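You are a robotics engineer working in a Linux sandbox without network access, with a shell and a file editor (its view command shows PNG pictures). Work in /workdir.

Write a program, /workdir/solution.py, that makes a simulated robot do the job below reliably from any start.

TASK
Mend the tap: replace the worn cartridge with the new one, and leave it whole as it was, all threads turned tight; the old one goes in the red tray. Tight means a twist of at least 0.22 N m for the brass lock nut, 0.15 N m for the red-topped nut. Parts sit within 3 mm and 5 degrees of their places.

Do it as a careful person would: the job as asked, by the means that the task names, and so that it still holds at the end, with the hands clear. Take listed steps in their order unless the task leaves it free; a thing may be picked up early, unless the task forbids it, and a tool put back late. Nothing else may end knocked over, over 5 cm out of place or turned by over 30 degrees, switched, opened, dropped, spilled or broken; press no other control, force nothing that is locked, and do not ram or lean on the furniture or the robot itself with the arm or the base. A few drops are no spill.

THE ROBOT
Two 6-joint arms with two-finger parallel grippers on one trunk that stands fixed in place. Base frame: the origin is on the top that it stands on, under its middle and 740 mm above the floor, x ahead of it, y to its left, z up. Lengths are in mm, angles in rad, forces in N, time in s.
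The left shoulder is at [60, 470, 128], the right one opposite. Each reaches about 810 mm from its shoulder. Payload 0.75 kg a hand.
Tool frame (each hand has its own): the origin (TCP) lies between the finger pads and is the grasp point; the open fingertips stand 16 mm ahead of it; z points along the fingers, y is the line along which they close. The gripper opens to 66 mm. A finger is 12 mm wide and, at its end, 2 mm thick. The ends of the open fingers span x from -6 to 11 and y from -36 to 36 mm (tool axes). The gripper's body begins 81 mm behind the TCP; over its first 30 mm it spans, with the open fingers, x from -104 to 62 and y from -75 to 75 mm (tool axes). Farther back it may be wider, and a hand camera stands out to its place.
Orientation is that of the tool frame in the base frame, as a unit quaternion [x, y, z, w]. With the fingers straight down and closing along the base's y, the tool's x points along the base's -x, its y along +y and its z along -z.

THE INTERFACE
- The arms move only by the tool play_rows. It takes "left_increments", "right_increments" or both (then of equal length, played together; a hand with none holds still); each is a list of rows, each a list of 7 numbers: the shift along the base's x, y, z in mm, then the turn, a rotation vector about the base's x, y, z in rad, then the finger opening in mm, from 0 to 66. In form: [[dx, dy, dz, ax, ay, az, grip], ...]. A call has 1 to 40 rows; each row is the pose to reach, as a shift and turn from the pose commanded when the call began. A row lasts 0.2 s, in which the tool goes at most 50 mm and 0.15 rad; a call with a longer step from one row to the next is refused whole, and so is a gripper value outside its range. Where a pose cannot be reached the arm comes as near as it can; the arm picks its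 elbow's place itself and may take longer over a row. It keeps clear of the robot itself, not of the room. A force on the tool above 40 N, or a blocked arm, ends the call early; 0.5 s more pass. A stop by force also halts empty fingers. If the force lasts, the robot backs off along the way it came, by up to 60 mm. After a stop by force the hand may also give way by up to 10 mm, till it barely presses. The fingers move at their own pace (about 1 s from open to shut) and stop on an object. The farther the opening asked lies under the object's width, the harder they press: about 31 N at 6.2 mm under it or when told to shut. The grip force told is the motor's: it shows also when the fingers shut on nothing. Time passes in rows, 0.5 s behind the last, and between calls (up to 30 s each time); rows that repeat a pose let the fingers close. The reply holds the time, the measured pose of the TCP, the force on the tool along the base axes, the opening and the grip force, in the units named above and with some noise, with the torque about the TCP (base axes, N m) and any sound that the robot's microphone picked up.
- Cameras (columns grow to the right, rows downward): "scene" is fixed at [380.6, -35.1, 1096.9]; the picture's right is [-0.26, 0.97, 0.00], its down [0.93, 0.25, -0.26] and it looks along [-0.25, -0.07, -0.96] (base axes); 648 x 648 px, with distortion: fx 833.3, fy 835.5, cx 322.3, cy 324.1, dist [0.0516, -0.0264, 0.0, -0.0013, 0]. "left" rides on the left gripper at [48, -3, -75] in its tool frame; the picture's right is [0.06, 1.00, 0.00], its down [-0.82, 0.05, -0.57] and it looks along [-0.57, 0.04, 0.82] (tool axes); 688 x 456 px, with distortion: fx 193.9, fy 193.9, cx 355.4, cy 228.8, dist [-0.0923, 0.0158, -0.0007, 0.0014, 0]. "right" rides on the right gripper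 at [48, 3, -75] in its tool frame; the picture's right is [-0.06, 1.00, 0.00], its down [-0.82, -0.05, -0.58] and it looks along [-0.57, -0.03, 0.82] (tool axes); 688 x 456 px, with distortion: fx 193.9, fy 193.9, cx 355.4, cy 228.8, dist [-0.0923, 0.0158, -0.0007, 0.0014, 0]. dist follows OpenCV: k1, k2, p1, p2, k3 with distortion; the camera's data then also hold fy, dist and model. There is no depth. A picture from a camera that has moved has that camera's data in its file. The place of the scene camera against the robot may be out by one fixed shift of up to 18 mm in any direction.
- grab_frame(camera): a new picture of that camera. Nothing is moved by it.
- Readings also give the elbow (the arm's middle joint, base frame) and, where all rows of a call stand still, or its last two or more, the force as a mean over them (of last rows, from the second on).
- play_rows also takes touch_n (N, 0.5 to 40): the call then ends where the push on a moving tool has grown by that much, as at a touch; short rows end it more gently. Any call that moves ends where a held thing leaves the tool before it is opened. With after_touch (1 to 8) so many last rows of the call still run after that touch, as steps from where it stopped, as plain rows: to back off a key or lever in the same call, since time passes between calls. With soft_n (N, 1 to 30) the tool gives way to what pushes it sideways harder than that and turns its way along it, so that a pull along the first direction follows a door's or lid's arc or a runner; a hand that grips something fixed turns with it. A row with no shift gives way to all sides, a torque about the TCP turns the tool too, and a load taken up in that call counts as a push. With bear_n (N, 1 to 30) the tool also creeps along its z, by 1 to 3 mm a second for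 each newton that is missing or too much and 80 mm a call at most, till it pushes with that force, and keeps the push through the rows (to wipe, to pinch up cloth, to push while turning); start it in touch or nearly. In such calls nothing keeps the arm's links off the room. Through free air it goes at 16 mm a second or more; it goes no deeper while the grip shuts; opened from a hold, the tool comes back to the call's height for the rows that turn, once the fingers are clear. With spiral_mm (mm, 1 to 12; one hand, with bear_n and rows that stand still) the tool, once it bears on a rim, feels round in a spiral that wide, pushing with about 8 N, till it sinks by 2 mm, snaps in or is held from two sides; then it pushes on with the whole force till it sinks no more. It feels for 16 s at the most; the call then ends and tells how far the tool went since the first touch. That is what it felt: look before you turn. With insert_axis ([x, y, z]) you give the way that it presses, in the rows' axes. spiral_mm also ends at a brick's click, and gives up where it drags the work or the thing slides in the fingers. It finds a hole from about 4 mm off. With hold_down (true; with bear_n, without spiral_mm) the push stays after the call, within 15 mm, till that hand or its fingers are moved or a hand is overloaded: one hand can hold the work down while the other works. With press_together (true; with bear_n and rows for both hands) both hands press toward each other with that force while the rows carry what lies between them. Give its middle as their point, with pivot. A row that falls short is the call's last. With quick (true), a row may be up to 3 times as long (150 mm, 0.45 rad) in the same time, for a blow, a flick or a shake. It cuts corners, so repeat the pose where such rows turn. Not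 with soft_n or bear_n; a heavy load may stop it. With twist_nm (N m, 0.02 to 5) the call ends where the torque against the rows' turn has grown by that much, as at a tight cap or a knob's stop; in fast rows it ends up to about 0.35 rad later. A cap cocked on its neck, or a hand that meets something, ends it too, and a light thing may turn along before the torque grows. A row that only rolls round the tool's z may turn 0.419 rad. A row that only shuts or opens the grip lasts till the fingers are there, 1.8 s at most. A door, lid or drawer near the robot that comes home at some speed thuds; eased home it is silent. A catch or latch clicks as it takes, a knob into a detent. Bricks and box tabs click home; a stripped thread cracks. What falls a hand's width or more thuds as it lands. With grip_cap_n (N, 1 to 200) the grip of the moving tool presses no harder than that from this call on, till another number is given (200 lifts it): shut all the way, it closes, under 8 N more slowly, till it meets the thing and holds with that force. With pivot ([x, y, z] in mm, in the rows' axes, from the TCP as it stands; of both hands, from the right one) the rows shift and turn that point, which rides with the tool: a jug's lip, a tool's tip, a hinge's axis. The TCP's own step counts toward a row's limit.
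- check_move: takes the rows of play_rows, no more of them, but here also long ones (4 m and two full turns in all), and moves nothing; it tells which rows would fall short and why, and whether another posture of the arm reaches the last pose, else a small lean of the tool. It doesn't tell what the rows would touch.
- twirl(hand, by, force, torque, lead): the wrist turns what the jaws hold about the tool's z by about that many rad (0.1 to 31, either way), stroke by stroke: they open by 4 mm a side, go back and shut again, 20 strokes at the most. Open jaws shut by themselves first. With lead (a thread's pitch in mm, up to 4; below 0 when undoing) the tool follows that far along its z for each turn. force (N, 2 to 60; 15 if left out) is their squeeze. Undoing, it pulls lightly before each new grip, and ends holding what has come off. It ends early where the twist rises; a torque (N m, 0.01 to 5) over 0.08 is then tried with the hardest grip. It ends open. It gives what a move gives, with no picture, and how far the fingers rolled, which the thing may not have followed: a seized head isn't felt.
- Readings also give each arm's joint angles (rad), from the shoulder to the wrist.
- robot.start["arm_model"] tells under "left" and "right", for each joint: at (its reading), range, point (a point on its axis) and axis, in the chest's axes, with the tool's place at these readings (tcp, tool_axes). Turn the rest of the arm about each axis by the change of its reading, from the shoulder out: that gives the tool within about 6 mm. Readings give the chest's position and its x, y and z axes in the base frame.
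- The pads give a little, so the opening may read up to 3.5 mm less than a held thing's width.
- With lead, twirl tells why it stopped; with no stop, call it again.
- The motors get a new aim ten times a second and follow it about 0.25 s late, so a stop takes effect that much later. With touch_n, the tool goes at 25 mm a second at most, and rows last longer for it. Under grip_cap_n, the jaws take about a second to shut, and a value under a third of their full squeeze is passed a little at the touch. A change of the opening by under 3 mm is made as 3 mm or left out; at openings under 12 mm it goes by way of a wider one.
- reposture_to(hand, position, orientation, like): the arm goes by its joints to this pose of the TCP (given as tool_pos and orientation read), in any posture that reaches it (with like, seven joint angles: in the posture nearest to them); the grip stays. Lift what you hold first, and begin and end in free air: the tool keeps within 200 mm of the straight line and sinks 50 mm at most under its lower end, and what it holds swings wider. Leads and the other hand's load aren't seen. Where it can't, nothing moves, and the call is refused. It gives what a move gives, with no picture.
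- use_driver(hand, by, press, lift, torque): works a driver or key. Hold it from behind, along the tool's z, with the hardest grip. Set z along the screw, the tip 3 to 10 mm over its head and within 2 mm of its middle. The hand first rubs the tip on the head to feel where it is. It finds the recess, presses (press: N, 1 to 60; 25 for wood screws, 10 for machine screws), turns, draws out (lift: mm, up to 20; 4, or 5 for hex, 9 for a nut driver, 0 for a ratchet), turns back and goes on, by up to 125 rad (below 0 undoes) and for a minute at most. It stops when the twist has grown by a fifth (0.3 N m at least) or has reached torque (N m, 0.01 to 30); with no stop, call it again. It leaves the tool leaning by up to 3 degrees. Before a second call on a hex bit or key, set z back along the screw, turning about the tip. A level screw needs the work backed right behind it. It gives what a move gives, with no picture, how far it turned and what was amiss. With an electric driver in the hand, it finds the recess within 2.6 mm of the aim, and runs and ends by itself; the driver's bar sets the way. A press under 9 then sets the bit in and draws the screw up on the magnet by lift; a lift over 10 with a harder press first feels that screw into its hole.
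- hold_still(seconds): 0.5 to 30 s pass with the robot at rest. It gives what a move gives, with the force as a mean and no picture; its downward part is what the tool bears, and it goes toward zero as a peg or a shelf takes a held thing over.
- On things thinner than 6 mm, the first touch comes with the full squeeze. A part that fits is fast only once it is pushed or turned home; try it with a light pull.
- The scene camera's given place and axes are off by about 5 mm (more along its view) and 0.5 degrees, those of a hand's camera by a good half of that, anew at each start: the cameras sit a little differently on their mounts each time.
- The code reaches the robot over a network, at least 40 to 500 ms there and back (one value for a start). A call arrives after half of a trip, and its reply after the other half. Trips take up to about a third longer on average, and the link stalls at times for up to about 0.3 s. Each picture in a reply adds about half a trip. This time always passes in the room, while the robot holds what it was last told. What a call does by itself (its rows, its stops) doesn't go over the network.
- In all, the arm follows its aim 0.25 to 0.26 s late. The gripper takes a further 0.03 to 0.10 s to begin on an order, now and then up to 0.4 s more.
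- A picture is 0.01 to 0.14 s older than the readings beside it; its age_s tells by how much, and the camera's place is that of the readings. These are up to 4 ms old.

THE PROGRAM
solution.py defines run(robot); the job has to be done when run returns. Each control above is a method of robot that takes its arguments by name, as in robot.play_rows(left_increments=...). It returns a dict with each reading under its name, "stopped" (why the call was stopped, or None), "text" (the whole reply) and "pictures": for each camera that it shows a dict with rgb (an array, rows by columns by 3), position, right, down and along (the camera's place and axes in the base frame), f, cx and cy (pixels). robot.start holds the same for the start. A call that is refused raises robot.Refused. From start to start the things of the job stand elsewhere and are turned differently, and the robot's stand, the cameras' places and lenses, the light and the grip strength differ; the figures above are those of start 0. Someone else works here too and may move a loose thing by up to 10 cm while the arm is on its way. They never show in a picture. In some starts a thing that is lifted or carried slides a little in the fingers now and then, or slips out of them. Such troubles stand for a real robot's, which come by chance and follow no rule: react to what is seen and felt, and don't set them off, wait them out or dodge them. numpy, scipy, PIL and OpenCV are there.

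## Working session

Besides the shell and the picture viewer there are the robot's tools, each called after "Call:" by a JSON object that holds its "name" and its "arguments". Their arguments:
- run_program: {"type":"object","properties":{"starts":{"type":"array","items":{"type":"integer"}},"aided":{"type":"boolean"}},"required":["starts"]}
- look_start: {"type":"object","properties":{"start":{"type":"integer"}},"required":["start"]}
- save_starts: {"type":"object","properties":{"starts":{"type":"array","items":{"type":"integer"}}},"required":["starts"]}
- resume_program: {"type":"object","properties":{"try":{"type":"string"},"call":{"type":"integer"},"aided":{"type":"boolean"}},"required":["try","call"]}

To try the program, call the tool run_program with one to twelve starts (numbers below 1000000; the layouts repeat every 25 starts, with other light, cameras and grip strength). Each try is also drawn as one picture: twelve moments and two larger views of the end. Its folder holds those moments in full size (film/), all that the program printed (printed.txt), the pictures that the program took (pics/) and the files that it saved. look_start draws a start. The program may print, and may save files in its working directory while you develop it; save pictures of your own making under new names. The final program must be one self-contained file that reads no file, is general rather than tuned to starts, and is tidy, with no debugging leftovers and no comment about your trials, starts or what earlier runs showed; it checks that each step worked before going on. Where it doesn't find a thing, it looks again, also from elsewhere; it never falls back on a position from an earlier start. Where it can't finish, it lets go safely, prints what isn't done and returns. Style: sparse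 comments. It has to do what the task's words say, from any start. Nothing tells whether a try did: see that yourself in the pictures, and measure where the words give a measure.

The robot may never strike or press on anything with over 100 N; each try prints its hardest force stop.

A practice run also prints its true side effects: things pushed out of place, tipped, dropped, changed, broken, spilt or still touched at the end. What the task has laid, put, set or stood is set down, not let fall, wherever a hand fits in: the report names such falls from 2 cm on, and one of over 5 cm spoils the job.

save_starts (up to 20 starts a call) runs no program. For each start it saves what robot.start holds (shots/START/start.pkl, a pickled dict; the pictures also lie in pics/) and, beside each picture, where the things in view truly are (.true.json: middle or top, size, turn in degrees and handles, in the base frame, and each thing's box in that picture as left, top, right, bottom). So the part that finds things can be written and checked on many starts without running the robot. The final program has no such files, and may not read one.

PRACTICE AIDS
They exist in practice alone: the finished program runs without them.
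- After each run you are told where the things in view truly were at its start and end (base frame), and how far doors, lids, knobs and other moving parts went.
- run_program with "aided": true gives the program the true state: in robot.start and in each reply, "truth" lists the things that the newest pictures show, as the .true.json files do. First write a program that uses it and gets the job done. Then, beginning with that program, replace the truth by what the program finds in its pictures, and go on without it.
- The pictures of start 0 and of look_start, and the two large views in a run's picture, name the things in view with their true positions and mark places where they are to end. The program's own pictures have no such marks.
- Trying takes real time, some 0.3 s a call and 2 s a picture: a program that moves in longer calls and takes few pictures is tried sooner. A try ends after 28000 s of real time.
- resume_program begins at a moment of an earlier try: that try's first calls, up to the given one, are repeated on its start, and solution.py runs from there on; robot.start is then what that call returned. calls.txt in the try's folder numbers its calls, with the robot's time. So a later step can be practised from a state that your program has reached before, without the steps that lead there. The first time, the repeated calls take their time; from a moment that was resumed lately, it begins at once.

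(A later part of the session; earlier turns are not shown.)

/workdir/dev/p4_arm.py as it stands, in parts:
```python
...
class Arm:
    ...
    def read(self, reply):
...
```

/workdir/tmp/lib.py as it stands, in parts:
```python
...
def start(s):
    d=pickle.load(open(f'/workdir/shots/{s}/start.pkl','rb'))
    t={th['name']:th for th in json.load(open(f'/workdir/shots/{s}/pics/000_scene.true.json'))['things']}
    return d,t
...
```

```bash
cd /workdir; grep -v "^     fit" runs/028_start3/log.txt | awk '/==== 5/,/==== 7/' | cut -c1-190 | head -150
```

```text
==== 5 fit new cartridge
#262 t=490 l move<travel<park             p=[-91.  193.7 257.8] tilt=[0.1 0.4] yaw=-0.01 open=46.6 gf=0 F=[ 1.3  7.4 -5.8] Mz=0.01 dev=[ 3  5 -9  0 -1  2]  
#263 t=495 l move<travel<park             p=[186.4 440.8 257.6] tilt=[-0.2  0. ] yaw=0.00 open=46.6 gf=0 F=[-6.6 -0.9 -5.2] Mz=0.15 dev=[-4  5 -9  1 -2 -6]  
#264 t=499 r move<travel<pick             p=[  24.5 -160.7  262.6] tilt=[0.2 0.1] yaw=0.01 open=46.9 gf=0 F=[-1.1 -7.4 -5.5] Mz=0.09 dev=[ 4  6 -9  1  3  1]  
#265 t=501 r move<travel<pick             p=[  25.3 -160.3  121. ] tilt=[-0.2 -0. ] yaw=0.01 open=46.9 gf=0 F=[-0.6  1.   3.5] Mz=0.02 dev=[-4  4  8  0 -1  1]  
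#266 LOOK fit new cartridge pick<fetch<fit [('new cartr', [140.0, -160.0, 44.0], 46.0, 0), ('cross han', [26.0, -118.0, 14.0], 11.0, 0), ('brass loc', [228.0, -188.0, 15.0], -52.0, 0), ('gol
#267 t=503 r move<pick<fetch              p=[  24.4 -162.4  111.6] tilt=[-0.2 -0. ] yaw=0.01 open=46.9 gf=0 F=[1.1 0.9 3.1] Mz=0.14 dev=[ 7  5  7 -2 -2 10]  
#268 t=505 r lower<pick<fetch             p=[  23.8 -162.9   92.7] tilt=[-0.   0.1] yaw=0.01 open=46.9 gf=0 F=[0.2 0.9 3.2] Mz=0.05 dev=[ 7  9  2 -2  4 12]  
#269 t=506 r lower<pick<fetch             p=[  23.2 -162.6   73.8] tilt=[-0.1 -0.1] yaw=0.01 open=46.9 gf=0 F=[0.4 0.3 2.9] Mz=-0.04 dev=[ 5  5  4 -2  2 10]  
#270 t=508 r lower<pick<fetch             p=[  23.8 -162.7   56.2] tilt=[ 0.2 -0.2] yaw=0.01 open=46.9 gf=0 F=[0.4 2.1 2.9] Mz=0.09 dev=[-7  5  6  3  0  4]  
#271 t=510 r lower<pick<fetch             p=[  24.2 -162.3   38.2] tilt=[ 0.2 -0.2] yaw=0.01 open=46.9 gf=0 F=[0.3 1.6 3.4] Mz=-0.05 dev=[-7  4  7  7 -1 -7]  
#272 t=511 r fingers<grip<pick            p=[  23.6 -163.2   37.1] tilt=[-0.1 -0.3] yaw=0.02 open=30.6 gf=33 F=[0.1 1.7 4.5] Mz=0.12 dev=[-5  3  5  0  0  3]  
#273 t=513 r move<travel<put_on           p=[  25.6 -163.6  141.2] tilt=[ 0.1 -0. ] yaw=0.01 open=30.6 gf=33 F=[ 0.4 -0.6 -5.4] Mz=0.04 dev=[  1 -11  -9   0   1   2]  
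#274 t=516 r move<travel<put_on           p=[  0.1  -1.4 141.8] tilt=[0.2 0.1] yaw=0.01 open=30.6 gf=33 F=[ -0.6 -11.5  -3.2] Mz=0.13 dev=[  6  10 -13   2   3   6]  
#275 LOOK fit new cartridge put_on<fit<carry_out [('new cartr', [115.0, 0.0, 149.0], 46.0, 0), ('cross han', [26.0, -118.0, 14.0], 11.0, 0), ('brass loc', [228.0, -188.0, 15.0], -52.0, 0), (
#276 t=518 r settle<put_on<fit            p=[  1.7  -0.2 141.8] tilt=[0.2 0.1] yaw=0.01 open=30.6 gf=33 F=[ -2.8 -12.1  -3.4] Mz=-0.11 dev=[ -6   8 -11   2   3  -6]  
#277 t=520 r lower<put_on<fit             p=[  1.9   0.3 134.1] tilt=[-0.3 -0.3] yaw=0.01 open=30.6 gf=33 F=[-0.8  1.9  3. ] Mz=-0.09 dev=[-3  2 14 -3 -9  0]  
#278 t=521 r settle<put_on<fit            p=[  1.2  -0.1 133.3] tilt=[-0.2 -0.2] yaw=0.01 open=30.6 gf=33 F=[2.7 8.9 0.2] Mz=0.07 dev=[  8 -13   6  -2  -2   6]  
#279 t=523 r settle<put_on<fit            p=[  1.1   0.1 133.3] tilt=[-0.2 -0.2] yaw=0.01 open=30.6 gf=33 F=[2.6 9.8 1.2] Mz=0.06 dev=[  7 -12   7  -2  -3   6]  
#280 t=524 r settle<put_on<fit            p=[  1.2  -0.6 132.7] tilt=[-0.1 -0.3] yaw=0.00 open=30.6 gf=33 F=[ 2.1  8.5 -0.4] Mz=0.12 dev=[  6 -13   4  -1  -2   3]  
#281 t=526 r settle<put_on<fit            p=[  1.5   1.1 132.8] tilt=[0.1 0.1] yaw=0.00 open=30.6 gf=33 F=[ 1.3  5.4 -2.7] Mz=-0.12 dev=[  4 -15  -7  -1   1 -10]  
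#282 t=527 r settle<put_on<fit            p=[  1.5   0.6 133.3] tilt=[0.1 0.1] yaw=0.01 open=30.6 gf=33 F=[ 0.5 -0.8 -4.9] Mz=-0.15 dev=[  4 -13 -10   0   4  -5]  
#283 t=529 r settle<put_on<fit            p=[  1.    1.8 135.2] tilt=[-0.2  0.3] yaw=0.01 open=30.6 gf=33 F=[ 0.8  1.6 -3.3] Mz=0.02 dev=[  4 -12  -5  -1   1   2]  
#284 t=530 r lower<put_on<fit             p=[  1.   -1.1 129.3] tilt=[ 0.1 -0.1] yaw=0.01 open=30.6 gf=33 F=[1.  1.2 2.4] Mz=-0.07 dev=[  5   9  -1   0   2 -10]  
#285 t=531 r lower<put_on<fit             p=[  1.   -0.6 126.7] tilt=[ 0.1 -0.2] yaw=0.01 open=30.6 gf=33 F=[-0.4  1.6  2.1] Mz=-0.01 dev=[-7  8  9  3 -8 -6]  
#286 t=532 r lower<put_on<fit             p=[  0.5  -0.9 121.6] tilt=[-0.2 -0.2] yaw=0.01 open=30.6 gf=33 F=[-0.9  1.1  3.2] Mz=-0.06 dev=[-6  8  7 -1 -7 -3]  
#287 t=534 r lower<put_on<fit             p=[  0.8  -1.4 115.7] tilt=[-0.2 -0.2] yaw=0.01 open=30.6 gf=34 F=[0.1 1.4 3.5] Mz=0.17 dev=[-5  9  4 -4 -6  6]  
#288 t=535 r lower<put_on<fit             p=[  0.7  -1.2 113. ] tilt=[-0.1 -0.1] yaw=0.01 open=30.6 gf=33 F=[2.  5.8 9.8] Mz=0.05 dev=[ 5 12  5 -2 -6  1]  
#289 t=536 r lower<put_on<fit             p=[  0.6  -1.3 113. ] tilt=[0.  0.3] yaw=0.01 open=30.6 gf=33 F=[-0.6  3.8 13.4] Mz=-0.09 dev=[-7 21  4 -1 -6 -9]  
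#290 t=538 r slack<release<fit            p=[  0.6  -1.3 113.2] tilt=[-0.1  0.3] yaw=0.01 open=30.6 gf=33 F=[0.  5.7 0.6] Mz=-0.06 dev=[ 1 -2  0 -2 -1  1]  
#291 t=539 r fingers<release<fit          p=[  0.7  -1.4 113.2] tilt=[-0.1  0.3] yaw=0.01 open=46.6 gf=0 F=[0.3 5.2 0.3] Mz=-0.08 dev=[ 1 -2 -1 -2 -1  1]  
#292 t=541 r move<fit<carry_out           p=[  0.9  -3.8 190.4] tilt=[-0.2  0.2] yaw=0.00 open=46.6 gf=0 F=[ 0.4 -0.3 -4.6] Mz=0.08 dev=[  3  -9 -17  -2   5   3]  
==== 6 fit lock nut
#293 t=543 r move<travel<pick             p=[  1.4  -4.1 205.8] tilt=[-0.1 -0. ] yaw=0.00 open=46.6 gf=0 F=[ -1.2 -11.3  -4.8] Mz=0.09 dev=[ 5  7 -8 -2  1  6]  
#294 t=546 r move<travel<pick             p=[ 108.1 -190.1  207.1] tilt=[0.3 0.1] yaw=0.32 open=62.5 gf=0 F=[3.7 7.5 3.3] Mz=-0.13 dev=[-7 -8  8  1 -2 -6]  
#295 t=548 r move<travel<pick             p=[ 109.5 -189.9  122.6] tilt=[ 0.2 -0.1] yaw=0.30 open=62.5 gf=0 F=[-0.1  1.2  3.4] Mz=-0.02 dev=[-5  6  9  3 -2 -2]  
#296 LOOK fit lock nut pick<fetch<fit [('new cartr', [116.0, 0.0, 120.0], 46.0, 0), ('cross han', [26.0, -118.0, 14.0], 11.0, 0), ('brass loc', [228.0, -188.0, 15.0], -52.0, 0), ('gold dome'
#297 t=550 r move<pick<fetch              p=[ 111.7 -190.7   52.5] tilt=[0.1 0. ] yaw=0.40 open=62.5 gf=0 F=[-0.1  1.6  3. ] Mz=-0.16 dev=[ -4   6   5   1   1 -11]  
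#298 t=552 r settle<move<pick             p=[ 111.5 -189.8   52.2] tilt=[-0.4 -0.2] yaw=0.41 open=62.5 gf=0 F=[-3.9 -5.7 -0.4] Mz=-0.10 dev=[ 5  2 -5 -1 -2 -2]  
#299 t=553 r lower<pick<fetch             p=[ 109.9 -188.9   39.3] tilt=[-0.2 -0.1] yaw=0.41 open=62.5 gf=0 F=[1.1 1.4 4.5] Mz=0.07 dev=[ 3  3 11 -4 -5  5]  
#300 t=555 r lower<pick<fetch             p=[ 109.8 -189.3   26.1] tilt=[-0.3 -0.1] yaw=0.41 open=62.5 gf=0 F=[-0.4  1.4  4.2] Mz=-0.11 dev=[-7  2  9 -5 -3 -2]  
#301 t=557 r fingers<grip<pick            p=[ 109.7 -190.4   25.3] tilt=[-0.2 -0.2] yaw=0.42 open=45.4 gf=32 F=[-0.2  1.2  4.4] Mz=-0.02 dev=[-6  2  5 -3  0 -1]  
#302 t=560 r move<travel<put_on           p=[ 108.1 -190.5  202.6] tilt=[-0.2 -0. ] yaw=0.41 open=45.4 gf=34 F=[ 0.2 -0.4 -5.5] Mz=-0.02 dev=[  2 -10 -10  -2   0   0]  
#303 t=563 r move<travel<put_on           p=[ -1.7  -0.1 201.1] tilt=[-0.2  0.1] yaw=0.01 open=45.4 gf=33 F=[ -1.3 -13.1  -5.6] Mz=0.12 dev=[  5   6 -10  -2   3   6]  
#304 LOOK fit lock nut put_on<fit<carry_out [('new cartr', [116.0, 0.0, 120.0], 46.0, 0), ('cross han', [26.0, -118.0, 14.0], 11.0, 0), ('brass loc', [113.0, 1.0, 190.0], -75.0, 0), ('gold d
#305 t=565 r lower<put_on<fit             p=[ -1.3   0.  187.7] tilt=[-0.  0.] yaw=0.01 open=45.4 gf=33 F=[ 1.3 13.6  2.8] Mz=-0.09 dev=[ -7 -14   9  -2  -1  -8]  
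#306 t=566 r lower<put_on<fit             p=[ -1.4   0.4 176.8] tilt=[-0.   0.1] yaw=0.01 open=45.4 gf=33 F=[ 1.4 10.5  2.3] Mz=-0.09 dev=[ -7 -13  14  -2  -5  -6]  
#307 t=568 r lower<put_on<fit             p=[ -0.6   0.6 163.2] tilt=[0.1 0.3] yaw=0.01 open=45.4 gf=33 F=[-1.   1.2  3.1] Mz=-0.12 dev=[-6  7  8 -1  3 -4]  
#308 t=570 r lower<put_on<fit             p=[ -0.7   0.6 150.5] tilt=[0.2 0.3] yaw=0.01 open=45.4 gf=33 F=[0.1 2.1 3. ] Mz=0.11 dev=[-7  7  8  1  4  3]  
#309 t=571 r lower<put_on<fit             p=[ -0.7  -0.8 138.1] tilt=[0.2 0.2] yaw=0.01 open=45.4 gf=33 F=[0.6 1.4 3.1] Mz=-0.04 dev=[-7 11  2  3  3 -9]  
#310 t=573 r lower<put_on<fit             p=[ -0.7   0.4 124.5] tilt=[0.2 0.4] yaw=0.01 open=45.4 gf=33 F=[-0.5  1.1  3.7] Mz=-0.13 dev=[ -7   8   5   3   6 -10]  
#311 t=574 r settle<put_on<fit            p=[ -0.8  -0.3 124. ] tilt=[0. 0.] yaw=0.01 open=45.4 gf=33 F=[ -2.3 -11.4  -2.9] Mz=-0.04 dev=[-5  6 -9  1  2 -6]  
#312 t=576 r settle<put_on<fit            p=[ -0.5  -0.2 125.3] tilt=[0. 0.] yaw=0.01 open=45.4 gf=33 F=[-0.7 -1.1 -4.4] Mz=-0.08 dev=[ -5 -12  -7   0   0  -5]  
#313 t=578 r settle<put_on<fit            p=[ -0.2  -1.9 123.7] tilt=[ 0.  -0.3] yaw=0.01 open=45.4 gf=33 F=[ 0.4  5.  -2. ] Mz=-0.08 dev=[ -4 -12   1   2  -2  -5]  
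#314 t=579 r settle<put_on<fit            p=[ -0.1  -0.1 124. ] tilt=[-0.2  0.1] yaw=0.01 open=45.4 gf=33 F=[-0.6 -0.1 -3.7] Mz=-0.10 dev=[ -3 -12  -8  -1   1  -2]  
#315 t=581 r settle<put_on<fit            p=[ -0.3   0.1 124.6] tilt=[-0.1  0.2] yaw=0.01 open=45.4 gf=33 F=[ 1.1  2.9 -3.5] Mz=0.09 dev=[  5 -13  -7  -2   3   6]  
#316 t=582 r settle<put_on<fit            p=[ -0.6   0.3 124.8] tilt=[-0.1  0.3] yaw=0.01 open=45.4 gf=33 F=[ 1.2  3.  -3.9] Mz=0.06 dev=[  6 -13  -8  -2   5   5]  
#317 t=583 r lower<put_on<fit             p=[ -1.4  -1.1 120.3] tilt=[0.1 0. ] yaw=0.01 open=45.4 gf=33 F=[1.9 1.1 1.9] Mz=0.05 dev=[3 8 2 1 3 4]  
#318 t=585 r lower<put_on<fit             p=[ -1.7  -0.6 117. ] tilt=[0.1 0. ] yaw=0.01 open=45.4 gf=32 F=[0.3 1.9 3.1] Mz=-0.12 dev=[-9  7  4  4  2 -9]  
#319 t=586 r lower<put_on<fit             p=[ -1.   -0.7 113.7] tilt=[ 0.1 -0.1] yaw=0.01 open=45.4 gf=33 F=[-1.1  1.6  3.2] Mz=-0.13 dev=[-8  6  7  4 -2 -8]  
#320 t=587 r lower<put_on<fit             p=[ -0.8  -1.3 111.6] tilt=[ 0.1 -0.2] yaw=0.01 open=45.4 gf=33 F=[ 0.1  3.7 10.1] Mz=-0.05 dev=[ -7   8  11   4 -10  -9]  
#321 t=588 r lower<put_on<fit             p=[ -0.8  -1.3 111.6] tilt=[ 0.1 -0.1] yaw=0.01 open=45.4 gf=33 F=[-0.4  3.5 13.4] Mz=-0.06 dev=[ -7  13  16   4 -18  -7]  
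#322 t=590 r bear<screw_on<fit            p=[ -0.8  -1.4 111.6] tilt=[ 0.1 -0.1] yaw=0.01 open=45.4 gf=32 F=[-0.2 -3.8  8.2] Mz=0.01 dev=[ 0 19 14  0  0  0]  
#323 t=592 r roll<screw_on<fit            p=[ -1.6  -2.  111. ] tilt=[-0.2 -0.3] yaw=-1.59 open=45.4 gf=33 F=[ 1.2  4.7 13.3] Mz=0.13 dev=[ 1 18 14 -5 -3  8]  
#324 t=593 r slack<release<regrip         p=[ -1.5  -2.1 111.1] tilt=[-0.2 -0.3] yaw=-1.59 open=45.4 gf=33 F=[ 0.5  0.8 -1.4] Mz=0.07 dev=[ 0 -2 -1  0  0 -3]  
#325 t=595 r fingers<release<regrip       p=[ -1.5  -2.3 111.1] tilt=[-0.2 -0.4] yaw=-1.59 open=60.4 gf=0 F=[ 0.2 -2.1 -1. ] Mz=0.07 dev=[ 1 -2 -1 -1 -2  1]  
#326 t=598 r roll<regrip<screw_on         p=[  0.2  -1.4 110.1] tilt=[0.3 0. ] yaw=1.61 open=60.4 gf=0 F=[1.9 8.1 0. ] Mz=-0.14 dev=[ 3 -5 -2  3  5 -9]  
#327 t=599 r settle<regrip<screw_on       p=[ -0.9  -0.7 109.1] tilt=[ 0.4 -0.1] yaw=1.61 open=60.4 gf=0 F=[ -1.3 -11.2  -1.6] Mz=-0.11 dev=[ 3  7 -8  4  2 -6]  
#328 t=601 r fingers<grip<regrip          p=[ -1.7  -0.4 109.1] tilt=[ 0.3 -0.1] yaw=1.61 open=45.8 gf=33 F=[ -0.7 -10.2  -0.5] Mz=-0.09 dev=[ 1  5 -6  3 -1 -6]  
#329 t=602 r bear<screw_on<fit            p=[ -1.6  -0.4 109.1] tilt=[ 0.3 -0.1] yaw=1.61 open=45.8 gf=33 F=[ 1.1  3.  10.4] Mz=0.05 dev=[ 0 16 13  0  0  0]  
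#330 t=605 r roll<screw_on<fit            p=[ -1.4  -2.  108.2] tilt=[ 0.3 -0.5] yaw=-1.59 open=45.8 gf=32 F=[ 0.7 -2.3  8.8] Mz=0.09 dev=[ 1 16  9  1 -3  2]  
#331 t=606 r slack<release<regrip         p=[ -1.3  -2.  108.2] tilt=[ 0.2 -0.4] yaw=-1.60 open=45.8 gf=33 F=[-0.6 -2.3 -0.1] Mz=0.06 dev=[ 1 -2 -2 -2  2 -2]  
#332 t=608 r fingers<release<regrip       p=[ -1.   -1.1 108.2] tilt=[ 0.5 -0.3] yaw=-1.59 open=60.8 gf=0 F=[ 0.3 -0.9 -0.3] Mz=0.06 dev=[ 0 -3  0  2  3 -1]  
#333 t=610 r roll<regrip<screw_on         p=[ -2.   -2.1 108.2] tilt=[ 0.1 -0.5] yaw=1.61 open=60.8 gf=0 F=[-0.3 -3.9 -1. ] Mz=-0.12 dev=[ 1 -1 -2 -1 -1 -3]  
#334 t=612 r settle<regrip<screw_on       p=[ -1.3  -0.6 108.4] tilt=[ 0.1 -0.1] yaw=1.61 open=60.8 gf=0 F=[ 0.1  3.6 -2.4] Mz=0.06 dev=[ -5 -12  -2   2   0  -1]  
#335 t=614 r fingers<grip<regrip          p=[ -1.4  -1.1 108.6] tilt=[-0.  -0.1] yaw=1.61 open=46.2 gf=33 F=[ 0.1  2.8 -0.6] Mz=0.09 dev=[ -4 -12  -3   0  -2  -1]  
#336 t=615 r bear<screw_on<fit            p=[ -1.5  -1.1 108.6] tilt=[ 0.1 -0.1] yaw=1.61 open=46.2 gf=33 F=[0.7 5.5 9.5] Mz=0.02 dev=[-1 17 11  1  2  0]  
#337 t=619 r roll<screw_on<fit            p=[ -1.4  -1.2 107.1] tilt=[-0.  -0.1] yaw=-1.59 open=45.8 gf=31 F=[0.9 4.3 9.2] Mz=0.18 dev=[ 0 15  9  0  4  5]  
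#338 t=620 r slack<release<regrip         p=[ -1.4  -1.2 107.2] tilt=[-0.  -0.1] yaw=-1.59 open=45.8 gf=31 F=[-2.1 -6.8  0.3] Mz=-0.02 dev=[ 0 -2 -1  0  0  0]  
#339 t=622 r fingers<release<regrip       p=[ -1.   -1.1 107.2] tilt=[ 0.2 -0.1] yaw=-1.59 open=60.8 gf=0 F=[-0.1 -1.6 -1.6] Mz=0.02 dev=[ 0 -3  0  3  0 -2]  
#340 t=624 r roll<regrip<screw_on         p=[ -1.6  -0.9 107.4] tilt=[-0.  0.] yaw=1.61 open=60.8 gf=0 F=[-0.5 -0.7 -1.5] Mz=-0.10 dev=[-1 -2 -3 -1  1 -6]  
#341 t=626 r settle<regrip<screw_on       p=[ -1.1  -0.8 109.3] tilt=[-0.  -0.1] yaw=1.61 open=60.8 gf=0 F=[-0.9 -1.5 -5. ] Mz=-0.11 dev=[ -5 -13  -8  -1   0  -4]  
#342 t=627 r fingers<grip<regrip          p=[ -1.5  -0.7 109.6] tilt=[-0.  -0.1] yaw=1.61 open=46.2 gf=33 F=[-1.5 -1.7 -2. ] Mz=-0.10 dev=[ -6 -13  -7  -1  -1  -5]  
#343 t=629 r bear<screw_on<fit            p=[ -1.6  -0.8 109.6] tilt=[-0.  -0.1] yaw=1.61 open=46.2 gf=33 F=[ 0.9  6.6 10.9] Mz=0.03 dev=[ 0 16 12  0  0  0]  
#344 t=632 r roll<screw_on<fit            p=[ -1.3  -1.4 107.9] tilt=[ 0.  -0.2] yaw=-1.59 open=45.8 gf=31 F=[1.6 3.5 8. ] Mz=0.18 dev=[ 0 17  5  0  6  8]  
#345 t=633 r slack<release<regrip         p=[ -1.3  -1.4 107.9] tilt=[-0.1 -0.1] yaw=-1.59 open=45.8 gf=31 F=[2.  9.7 3.2] Mz=0.06 dev=[ 1 -1 -3 -2  2 -3]  
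#346 t=635 r fingers<release<regrip       p=[ -0.9  -0.9 107.7] tilt=[0.1 0.1] yaw=-1.59 open=60.6 gf=0 F=[1.8 9.4 1.4] Mz=0.09 dev=[ 0 -1 -3  1  6 -3]  
#347 t=638 r roll<regrip<screw_on         p=[ -1.2  -2.4 107.9] tilt=[-0.  -0.1] yaw=1.61 open=60.6 gf=0 F=[ 0.4 -0.8 -0.8] Mz=-0.16 dev=[ 2  0 -4 -1  0 -8]  
#348 t=639 r settle<regrip<screw_on       p=[ -1.2  -0.6 110. ] tilt=[ 0.1 -0.1] yaw=1.60 open=60.6 gf=0 F=[ -1.5 -11.4  -1.9] Mz=-0.12 dev=[ 1  7 -7  0  0 -9]  
#349 t=641 r fingers<grip<regrip          p=[ -1.6  -0.4 110.2] tilt=[-0.  0.] yaw=1.62 open=46.2 gf=32 F=[-1.7 -9.7 -0.5] Mz=-0.20 dev=[ 1  7 -7 -2  1  2]  
#350 t=642 r bear<screw_on<fit            p=[ -1.5  -0.5 110.1] tilt=[-0.  0.] yaw=1.62 open=46.2 gf=33 F=[ 0.8  5.8 11.1] Mz=-0.02 dev=[ 0 15 12  0  0  0]  
#351 t=645 r roll<screw_on<fit            p=[ -1.3  -2.  108.8] tilt=[ 0.  -0.2] yaw=-1.58 open=45.8 gf=31 F=[ 0.5  3.3 10.8] Mz=0.15 dev=[ 1 17  5  1  3 16]  
#352 t=646 r slack<release<regrip         p=[ -1.2  -2.  108.8] tilt=[-0.1 -0.1] yaw=-1.58 open=45.8 gf=31 F=[0.9 5.3 2.7] Mz=0.01 dev=[ 1 -2 -2 -2  2 -2]  
#353 t=648 r fingers<release<regrip       p=[ -1.2  -2.1 108.8] tilt=[-0.1 -0.1] yaw=-1.58 open=60.8 gf=0 F=[ 0.  -0.6 -0.1] Mz=-0.01 dev=[ 1 -1 -3 -2  2 -2]  
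#354 t=651 r roll<regrip<screw_on         p=[ -0.9  -1.8 108.9] tilt=[-0.  0.] yaw=1.61 open=60.8 gf=0 F=[0.2 4.4 0.6] Mz=-0.12 dev=[-1 -2  0 -1  1 -6]  
#355 t=653 r fingers<grip<regrip          p=[ -1.4  -2.  108.9] tilt=[-0.1 -0.1] yaw=1.62 open=46.0 gf=33 F=[-0.1 -0.9 -0.2] Mz=0.02 dev=[-1 -2  0 -2 -1  1]  
#356 t=654 r bear<screw_on<fit            p=[ -1.5  -2.  108.8] tilt=[0.1 0.1] yaw=1.62 open=46.0 gf=32 F=[ 0.6  5.7 10.6] Mz=0.00 dev=[-1 18  9  2  5  0]  
#357 t=658 r roll<screw_on<fit            p=[ -1.3  -0.4 107.7] tilt=[0.3 0.4] yaw=-1.56 open=45.8 gf=32 F=[ 0.1 -2.2  3.5] Mz=0.13 dev=[-3 15  9  5 13  9]  
#358 t=659 r slack<release<regrip         p=[ -1.3  -0.4 107.7] tilt=[0.2 0.5] yaw=-1.56 open=45.8 gf=31 F=[1.4 5.7 1. ] Mz=-0.15 dev=[ 1 -2 -2 -2  2  1]  
#359 t=661 r fingers<release<regrip       p=[ -1.3  -0.4 107.7] tilt=[0.2 0.5] yaw=-1.56 open=60.8 gf=0 F=[-0.2 -0.1  0.1] Mz=-0.01 dev=[ 1 -2 -2 -2  2  1]  
#360 t=664 r roll<regrip<screw_on         p=[ -1.2  -0.7 107.8] tilt=[0.2 0.4] yaw=1.62 open=60.8 gf=0 F=[ 0.2 -1.  -1.3] Mz=-0.12 dev=[ 2 -2 -3 -1  1 -3]  
#361 t=666 r fingers<grip<regrip          p=[ -1.7  -1.2 107.9] tilt=[0.2 0.3] yaw=1.62 open=46.0 gf=33 F=[-0.  -2.1 -0.6] Mz=0.05 dev=[ 0 -2 -3  0 -2 -1]  
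#362 t=667 r bear<screw_on<fit            p=[ -1.7  -1.2 107.8] tilt=[0.2 0.3] yaw=1.62 open=46.0 gf=33 F=[ 0.7  6.7 10.2] Mz=0.02 dev=[ 0 16 12  0  0  0]  
#363 t=668 r screw_on<fit<carry_out       p=[ -1.6  -1.3 107.1] tilt=[0.2 0.3] yaw=1.47 open=45.8 gf=31 F=[1.6 5.3 8.7] Mz=0.14 dev=[ 1 16  9 -1  4  7]  
#364 t=669 r screw_on<fit<carry_out       p=[ -1.6  -1.3 107.1] tilt=[0.2 0.4] yaw=1.32 open=45.8 gf=32 F=[ 1.8  4.7 10.1] Mz=0.16 dev=[ 0 16  9 -1  5  8]  
#365 t=670 r screw_on<fit<carry_out       p=[ -1.6  -1.3 107. ] tilt=[0.1 0.3] yaw=1.17 open=45.8 gf=32 F=[ 1.   6.2 10.5] Mz=0.13 dev=[ 1 15 10 -2  3 10]  
#366 t=672 r screw_on<fit<carry_out       p=[ -1.6  -1.3 107. ] tilt=[0.2 0.3] yaw=1.03 open=45.8 gf=32 F=[-1.  -5.7  3.2] Mz=0.16 dev=[ 0 16  9  0  4 12]  
#367 t=673 r screw_on<fit<carry_out       p=[ -1.6  -1.3 107. ] tilt=[0.2 0.3] yaw=0.89 open=45.8 gf=32 F=[-0.2  2.3 10. ] Mz=0.18 dev=[ 0 15 10  0  3  5]  
#368 t=674 r screw_on<fit<carry_out       p=[ -1.6  -1.3 106.9] tilt=[0.3 0.3] yaw=0.74 open=45.8 gf=32 F=[0.7 6.  9.3] Mz=0.17 dev=[ 0 15 10  1  3  9]  
#369 t=675 r screw_on<fit<carry_out       p=[ -1.7  -1.3 106.8] tilt=[0.3 0.4] yaw=0.59 open=45.8 gf=32 F=[ 1.7  6.6 10.9] Mz=0.20 dev=[-1 16  8  2  6  9]  
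#370 t=676 r screw_on<fit<carry_out       p=[ -1.6  -1.2 106.8] tilt=[0.2 0.3] yaw=0.45 open=45.8 gf=32 F=[0.2 2.6 8.3] Mz=0.17 dev=[ 0 15 10 -1  3 10]  
#371 t=678 r screw_on<fit<carry_out       p=[ -1.6  -1.2 106.7] tilt=[0.2 0.2] yaw=0.31 open=45.8 gf=31 F=[0.3 2.3 7.2] Mz=0.15 dev=[ 0 14 11  0  2  8]  
#372 t=679 r screw_on<fit<carry_out       p=[ -1.6  -1.2 106.6] tilt=[0.2 0.2] yaw=0.16 open=45.8 gf=31 F=[1.9 4.9 8.2] Mz=0.15 dev=[ 0 14 11  1  2  9]  
#373 t=680 r screw_on<fit<carry_out       p=[ -1.6  -1.2 106.6] tilt=[0.2 0.2] yaw=0.02 open=45.8 gf=31 F=[0.4 0.5 6.5] Mz=0.20 dev=[ 0 14 10  0  3 12]  
#374 t=681 r screw_on<fit<carry_out       p=[ -1.6  -1.2 106.5] tilt=[0.1 0.3] yaw=-0.10 open=45.6 gf=31 F=[1.1 3.6 9.4] Mz=0.41 dev=[ 1 14 10 -1  3 19]  
#375 t=682 r screw_on<fit<carry_out       p=[ -1.6  -1.2 106.5] tilt=[0.3 0.3] yaw=-0.11 open=45.6 gf=32 F=[0.8 3.8 8.8] Mz=0.33 dev=[ 0 14 10  1  4 13]  
#376 t=683 r screw_on<fit<carry_out       p=[ -1.6  -1.2 106.5] tilt=[0.3 0.3] yaw=-0.11 open=45.6 gf=32 F=[0.9 3.7 9. ] Mz=0.25 dev=[ 0 14 10  0  4 11]  
#377 t=684 r screw_on<fit<carry_out       p=[ -1.6  -1.3 106.3] tilt=[0.3 0.2] yaw=-0.19 open=45.6 gf=32 F=[1.3 6.  9.4] Mz=0.51 dev=[ 0 14  9  1  4 17]  
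#378 t=685 r screw_on<fit<carry_out       p=[ -1.6  -1.3 106.3] tilt=[0.3 0.2] yaw=-0.19 open=45.6 gf=31 F=[1.6 5.9 9.2] Mz=0.41 dev=[ 0 14  9  1  4 15]  
#379 t=686 r screw_on<fit<carry_out       p=[ -1.7  -1.3 106.3] tilt=[0.3 0.4] yaw=-0.20 open=45.6 gf=31 F=[1.5 6.  9.1] Mz=0.31 dev=[ 0 16  7  1  7 11]  
#380 t=687 r screw_on<fit<carry_out       p=[ -1.8  -1.3 106.1] tilt=[0.2 0.2] yaw=-0.26 open=45.6 gf=32 F=[1.3 0.6 8.4] Mz=0.64 dev=[ 0 14  9  0  4 20]  
#381 t=688 r screw_on<fit<carry_out       p=[ -1.8  -1.3 106.1] tilt=[0.2 0.2] yaw=-0.27 open=45.6 gf=31 F=[1.1 0.9 7.6] Mz=0.53 dev=[ 0 14  9  0  4 18]  
#382 t=689 r screw_on<fit<carry_out       p=[ -1.8  -1.3 106.1] tilt=[0.2 0.2] yaw=-0.27 open=45.6 gf=31 F=[1.  0.7 7.5] Mz=0.51 dev=[ 0 14  9  0  4 16]  
#383 t=690 r screw_on<fit<carry_out       p=[ -2.2  -1.2 106.1] tilt=[0.2 0.3] yaw=-0.29 open=45.6 gf=32 F=[1.5 0.1 6.7] Mz=0.62 dev=[-1 15  7  0  7 27]  
#384 t=691 r screw_on<fit<carry_out       p=[ -2.2  -1.2 106.1] tilt=[0.2 0.2] yaw=-0.29 open=45.6 gf=31 F=[ 0.9 -0.9  7. ] Mz=0.56 dev=[-1 14  9 -1  4 22]  
#385 t=692 r screw_on<fit<carry_out       p=[ -2.2  -1.2 106.1] tilt=[0.2 0.2] yaw=-0.30 open=45.6 gf=31 F=[0.2 0.1 6.9] Mz=0.47 dev=[-1 14  9 -1  4 21]  
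#386 t=694 r screw_on<fit<carry_out       p=[ -2.5  -1.2 106.2] tilt=[0.3 0.2] yaw=-0.31 open=45.6 gf=32 F=[ 1.  -0.3  5.4] Mz=0.66 dev=[-2 14  9  1  5 27]  
#387 t=694 r screw_on<fit<carry_out       p=[ -2.5  -1.2 106.2] tilt=[0.3 0.4] yaw=-0.31 open=45.6 gf=31 F=[1.3 1.7 7.5] Mz=0.61 dev=[-2 16  6  1  7 23]  
#388 t=696 r screw_on<fit<carry_out       p=[ -2.5  -1.2 106.2] tilt=[0.3 0.4] yaw=-0.31 open=45.6 gf=32 F=[1.3 3.  7.7] Mz=0.54 dev=[-2 16  6  1  7 21]  
#389 t=697 r slack<release<screw_on       p=[ -2.5  -1.2 106.2] tilt=[0.3 0.4] yaw=-0.32 open=45.6 gf=31 F=[0.9 7.4 3. ] Mz=0.05 dev=[ 0 -2 -1  0  0 -2]  
#390 t=698 r fingers<release<screw_on     p=[ -1.9  -0.6 105.9] tilt=[0.5 0.6] yaw=-0.32 open=62.5 gf=0 F=[1.7 6.8 1.5] Mz=0.06 dev=[ 0 -2 -2  2  5 -2]  
#391 t=701 r move<fit<carry_out           p=[ -1.2  -0.4 190.7] tilt=[0.3 0.5] yaw=-0.32 open=62.5 gf=0 F=[ 0.3  0.3 -4.6] Mz=-0.04 dev=[  2 -14  -9  -1   2  -3]  
==== 7 fit dome cover
```

```bash
cd /workdir; cat > tmp/b1.py <<'E'
exec(open('/workdir/tmp/lib.py').read())
for s in range(25):
    d,t=start(s)
    print(s,[(k[:14],[int(x) for x in v.get('centre',v.get('top',[0,0,0]))],[int(x) for x in v.get('size',[])]) for k,v in t.items() if not any(w in k for w in ('nut','handle','dome','worn'))])
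print(d['arm_model']['right']['range'])
E
python3 tmp/b1.py | cut -c1-260
```

```text
0 [('new cartridge', [116, -299, 44], [32, 32, 88]), ('scrap tray', [112, 124, 4], [134, 134])]
1 [('new cartridge', [146, -302, 44], [32, 32, 88]), ('scrap tray', [173, 219, 4], [134, 134]), ('red tray', [173, 219, 15], [140, 140, 30])]
2 [('new cartridge', [174, -120, 44], [32, 32, 88]), ('scrap tray', [123, 220, 4], [134, 134]), ('red tray', [123, 220, 15], [140, 140, 30])]
3 [('new cartridge', [140, -160, 44], [32, 32, 88]), ('scrap tray', [28, 193, 4], [134, 134]), ('red tray', [28, 193, 15], [140, 140, 30])]
4 [('new cartridge', [49, -169, 44], [32, 32, 88]), ('scrap tray', [129, 179, 4], [134, 134]), ('red tray', [129, 179, 15], [140, 140, 30])]
5 [('new cartridge', [188, -200, 44], [32, 32, 88]), ('scrap tray', [175, 149, 4], [134, 134])]
6 [('new cartridge', [247, -120, 44], [32, 32, 88]), ('scrap tray', [154, 295, 4], [134, 134]), ('red tray', [154, 295, 15], [140, 140, 30])]
7 [('new cartridge', [19, -153, 44], [32, 32, 88]), ('scrap tray', [183, 135, 4], [134, 134])]
8 [('new cartridge', [189, -209, 44], [32, 32, 88]), ('scrap tray', [119, 135, 4], [134, 134])]
9 [('new cartridge', [175, -191, 44], [32, 32, 88]), ('scrap tray', [145, 185, 4], [134, 134]), ('red tray', [145, 185, 15], [140, 140, 30])]
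10 [('new cartridge', [149, -196, 44], [32, 32, 88]), ('scrap tray', [177, 144, 4], [134, 134]), ('red tray', [177, 144, 15], [140, 140, 30])]
11 [('new cartridge', [99, -284, 44], [32, 32, 88]), ('scrap tray', [118, 247, 4], [134, 134]), ('red tray', [118, 247, 15], [140, 140, 30])]
12 [('new cartridge', [188, -115, 44], [32, 32, 88]), ('scrap tray', [91, 180, 4], [134, 134])]
13 [('new cartridge', [211, 0, 44], [32, 32, 88]), ('scrap tray', [198, 257, 4], [134, 134]), ('red tray', [198, 257, 15], [140, 140, 30])]
14 [('new cartridge', [234, -137, 44], [32, 32, 88]), ('scrap tray', [167, 210, 4], [134, 134]), ('red tray', [167, 210, 15], [140, 140, 30])]
15 [('new cartridge', [46, -225, 44], [32, 32, 88]), ('scrap tray', [204, 223, 4], [134, 134]), ('red tray', [204, 223, 15], [140, 140, 30])]
16 [('new cartridge', [209, -81, 44], [32, 32, 88]), ('scrap tray', [111, 244, 4], [134, 134]), ('red tray', [111, 244, 15], [140, 140, 30])]
17 [('new cartridge', [213, -162, 44], [32, 32, 88]), ('scrap tray', [92, 149, 4], [134, 134])]
18 [('new cartridge', [142, 37, 44], [32, 32, 88]), ('scrap tray', [112, 272, 4], [134, 134]), ('red tray', [112, 272, 15], [140, 140, 30])]
19 [('new cartridge', [163, -29, 44], [32, 32, 88]), ('scrap tray', [181, 299, 4], [134, 134]), ('red tray', [181, 299, 15], [140, 140, 30])]
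20 [('new cartridge', [196, -89, 44], [32, 32, 88]), ('scrap tray', [123, 288, 4], [134, 134]), ('red tray', [123, 288, 15], [140, 140, 30])]
21 [('new cartridge', [231, -145, 44], [32, 32, 88]), ('scrap tray', [139, 106, 4], [134, 134])]
22 [('new cartridge', [161, -91, 44], [32, 32, 88]), ('scrap tray', [190, 254, 4], [134, 134]), ('red tray', [190, 254, 15], [140, 140, 30])]
23 [('new cartridge', [124, -171, 44], [32, 32, 88]), ('scrap tray', [191, 227, 4], [134, 134]), ('red tray', [191, 227, 15], [140, 140, 30])]
24 [('new cartridge', [279, -139, 44], [32, 32, 88]), ('scrap tray', [132, 154, 4], [134, 134])]
[[-3.05433, 3.05433], [-1.81514, 1.22173], [0.0, 0.0], [0.03491, 3.10669], [-3.05433, 3.05433], [-1.8326, 2.19911], [-3.05433, 3.05433]]
```

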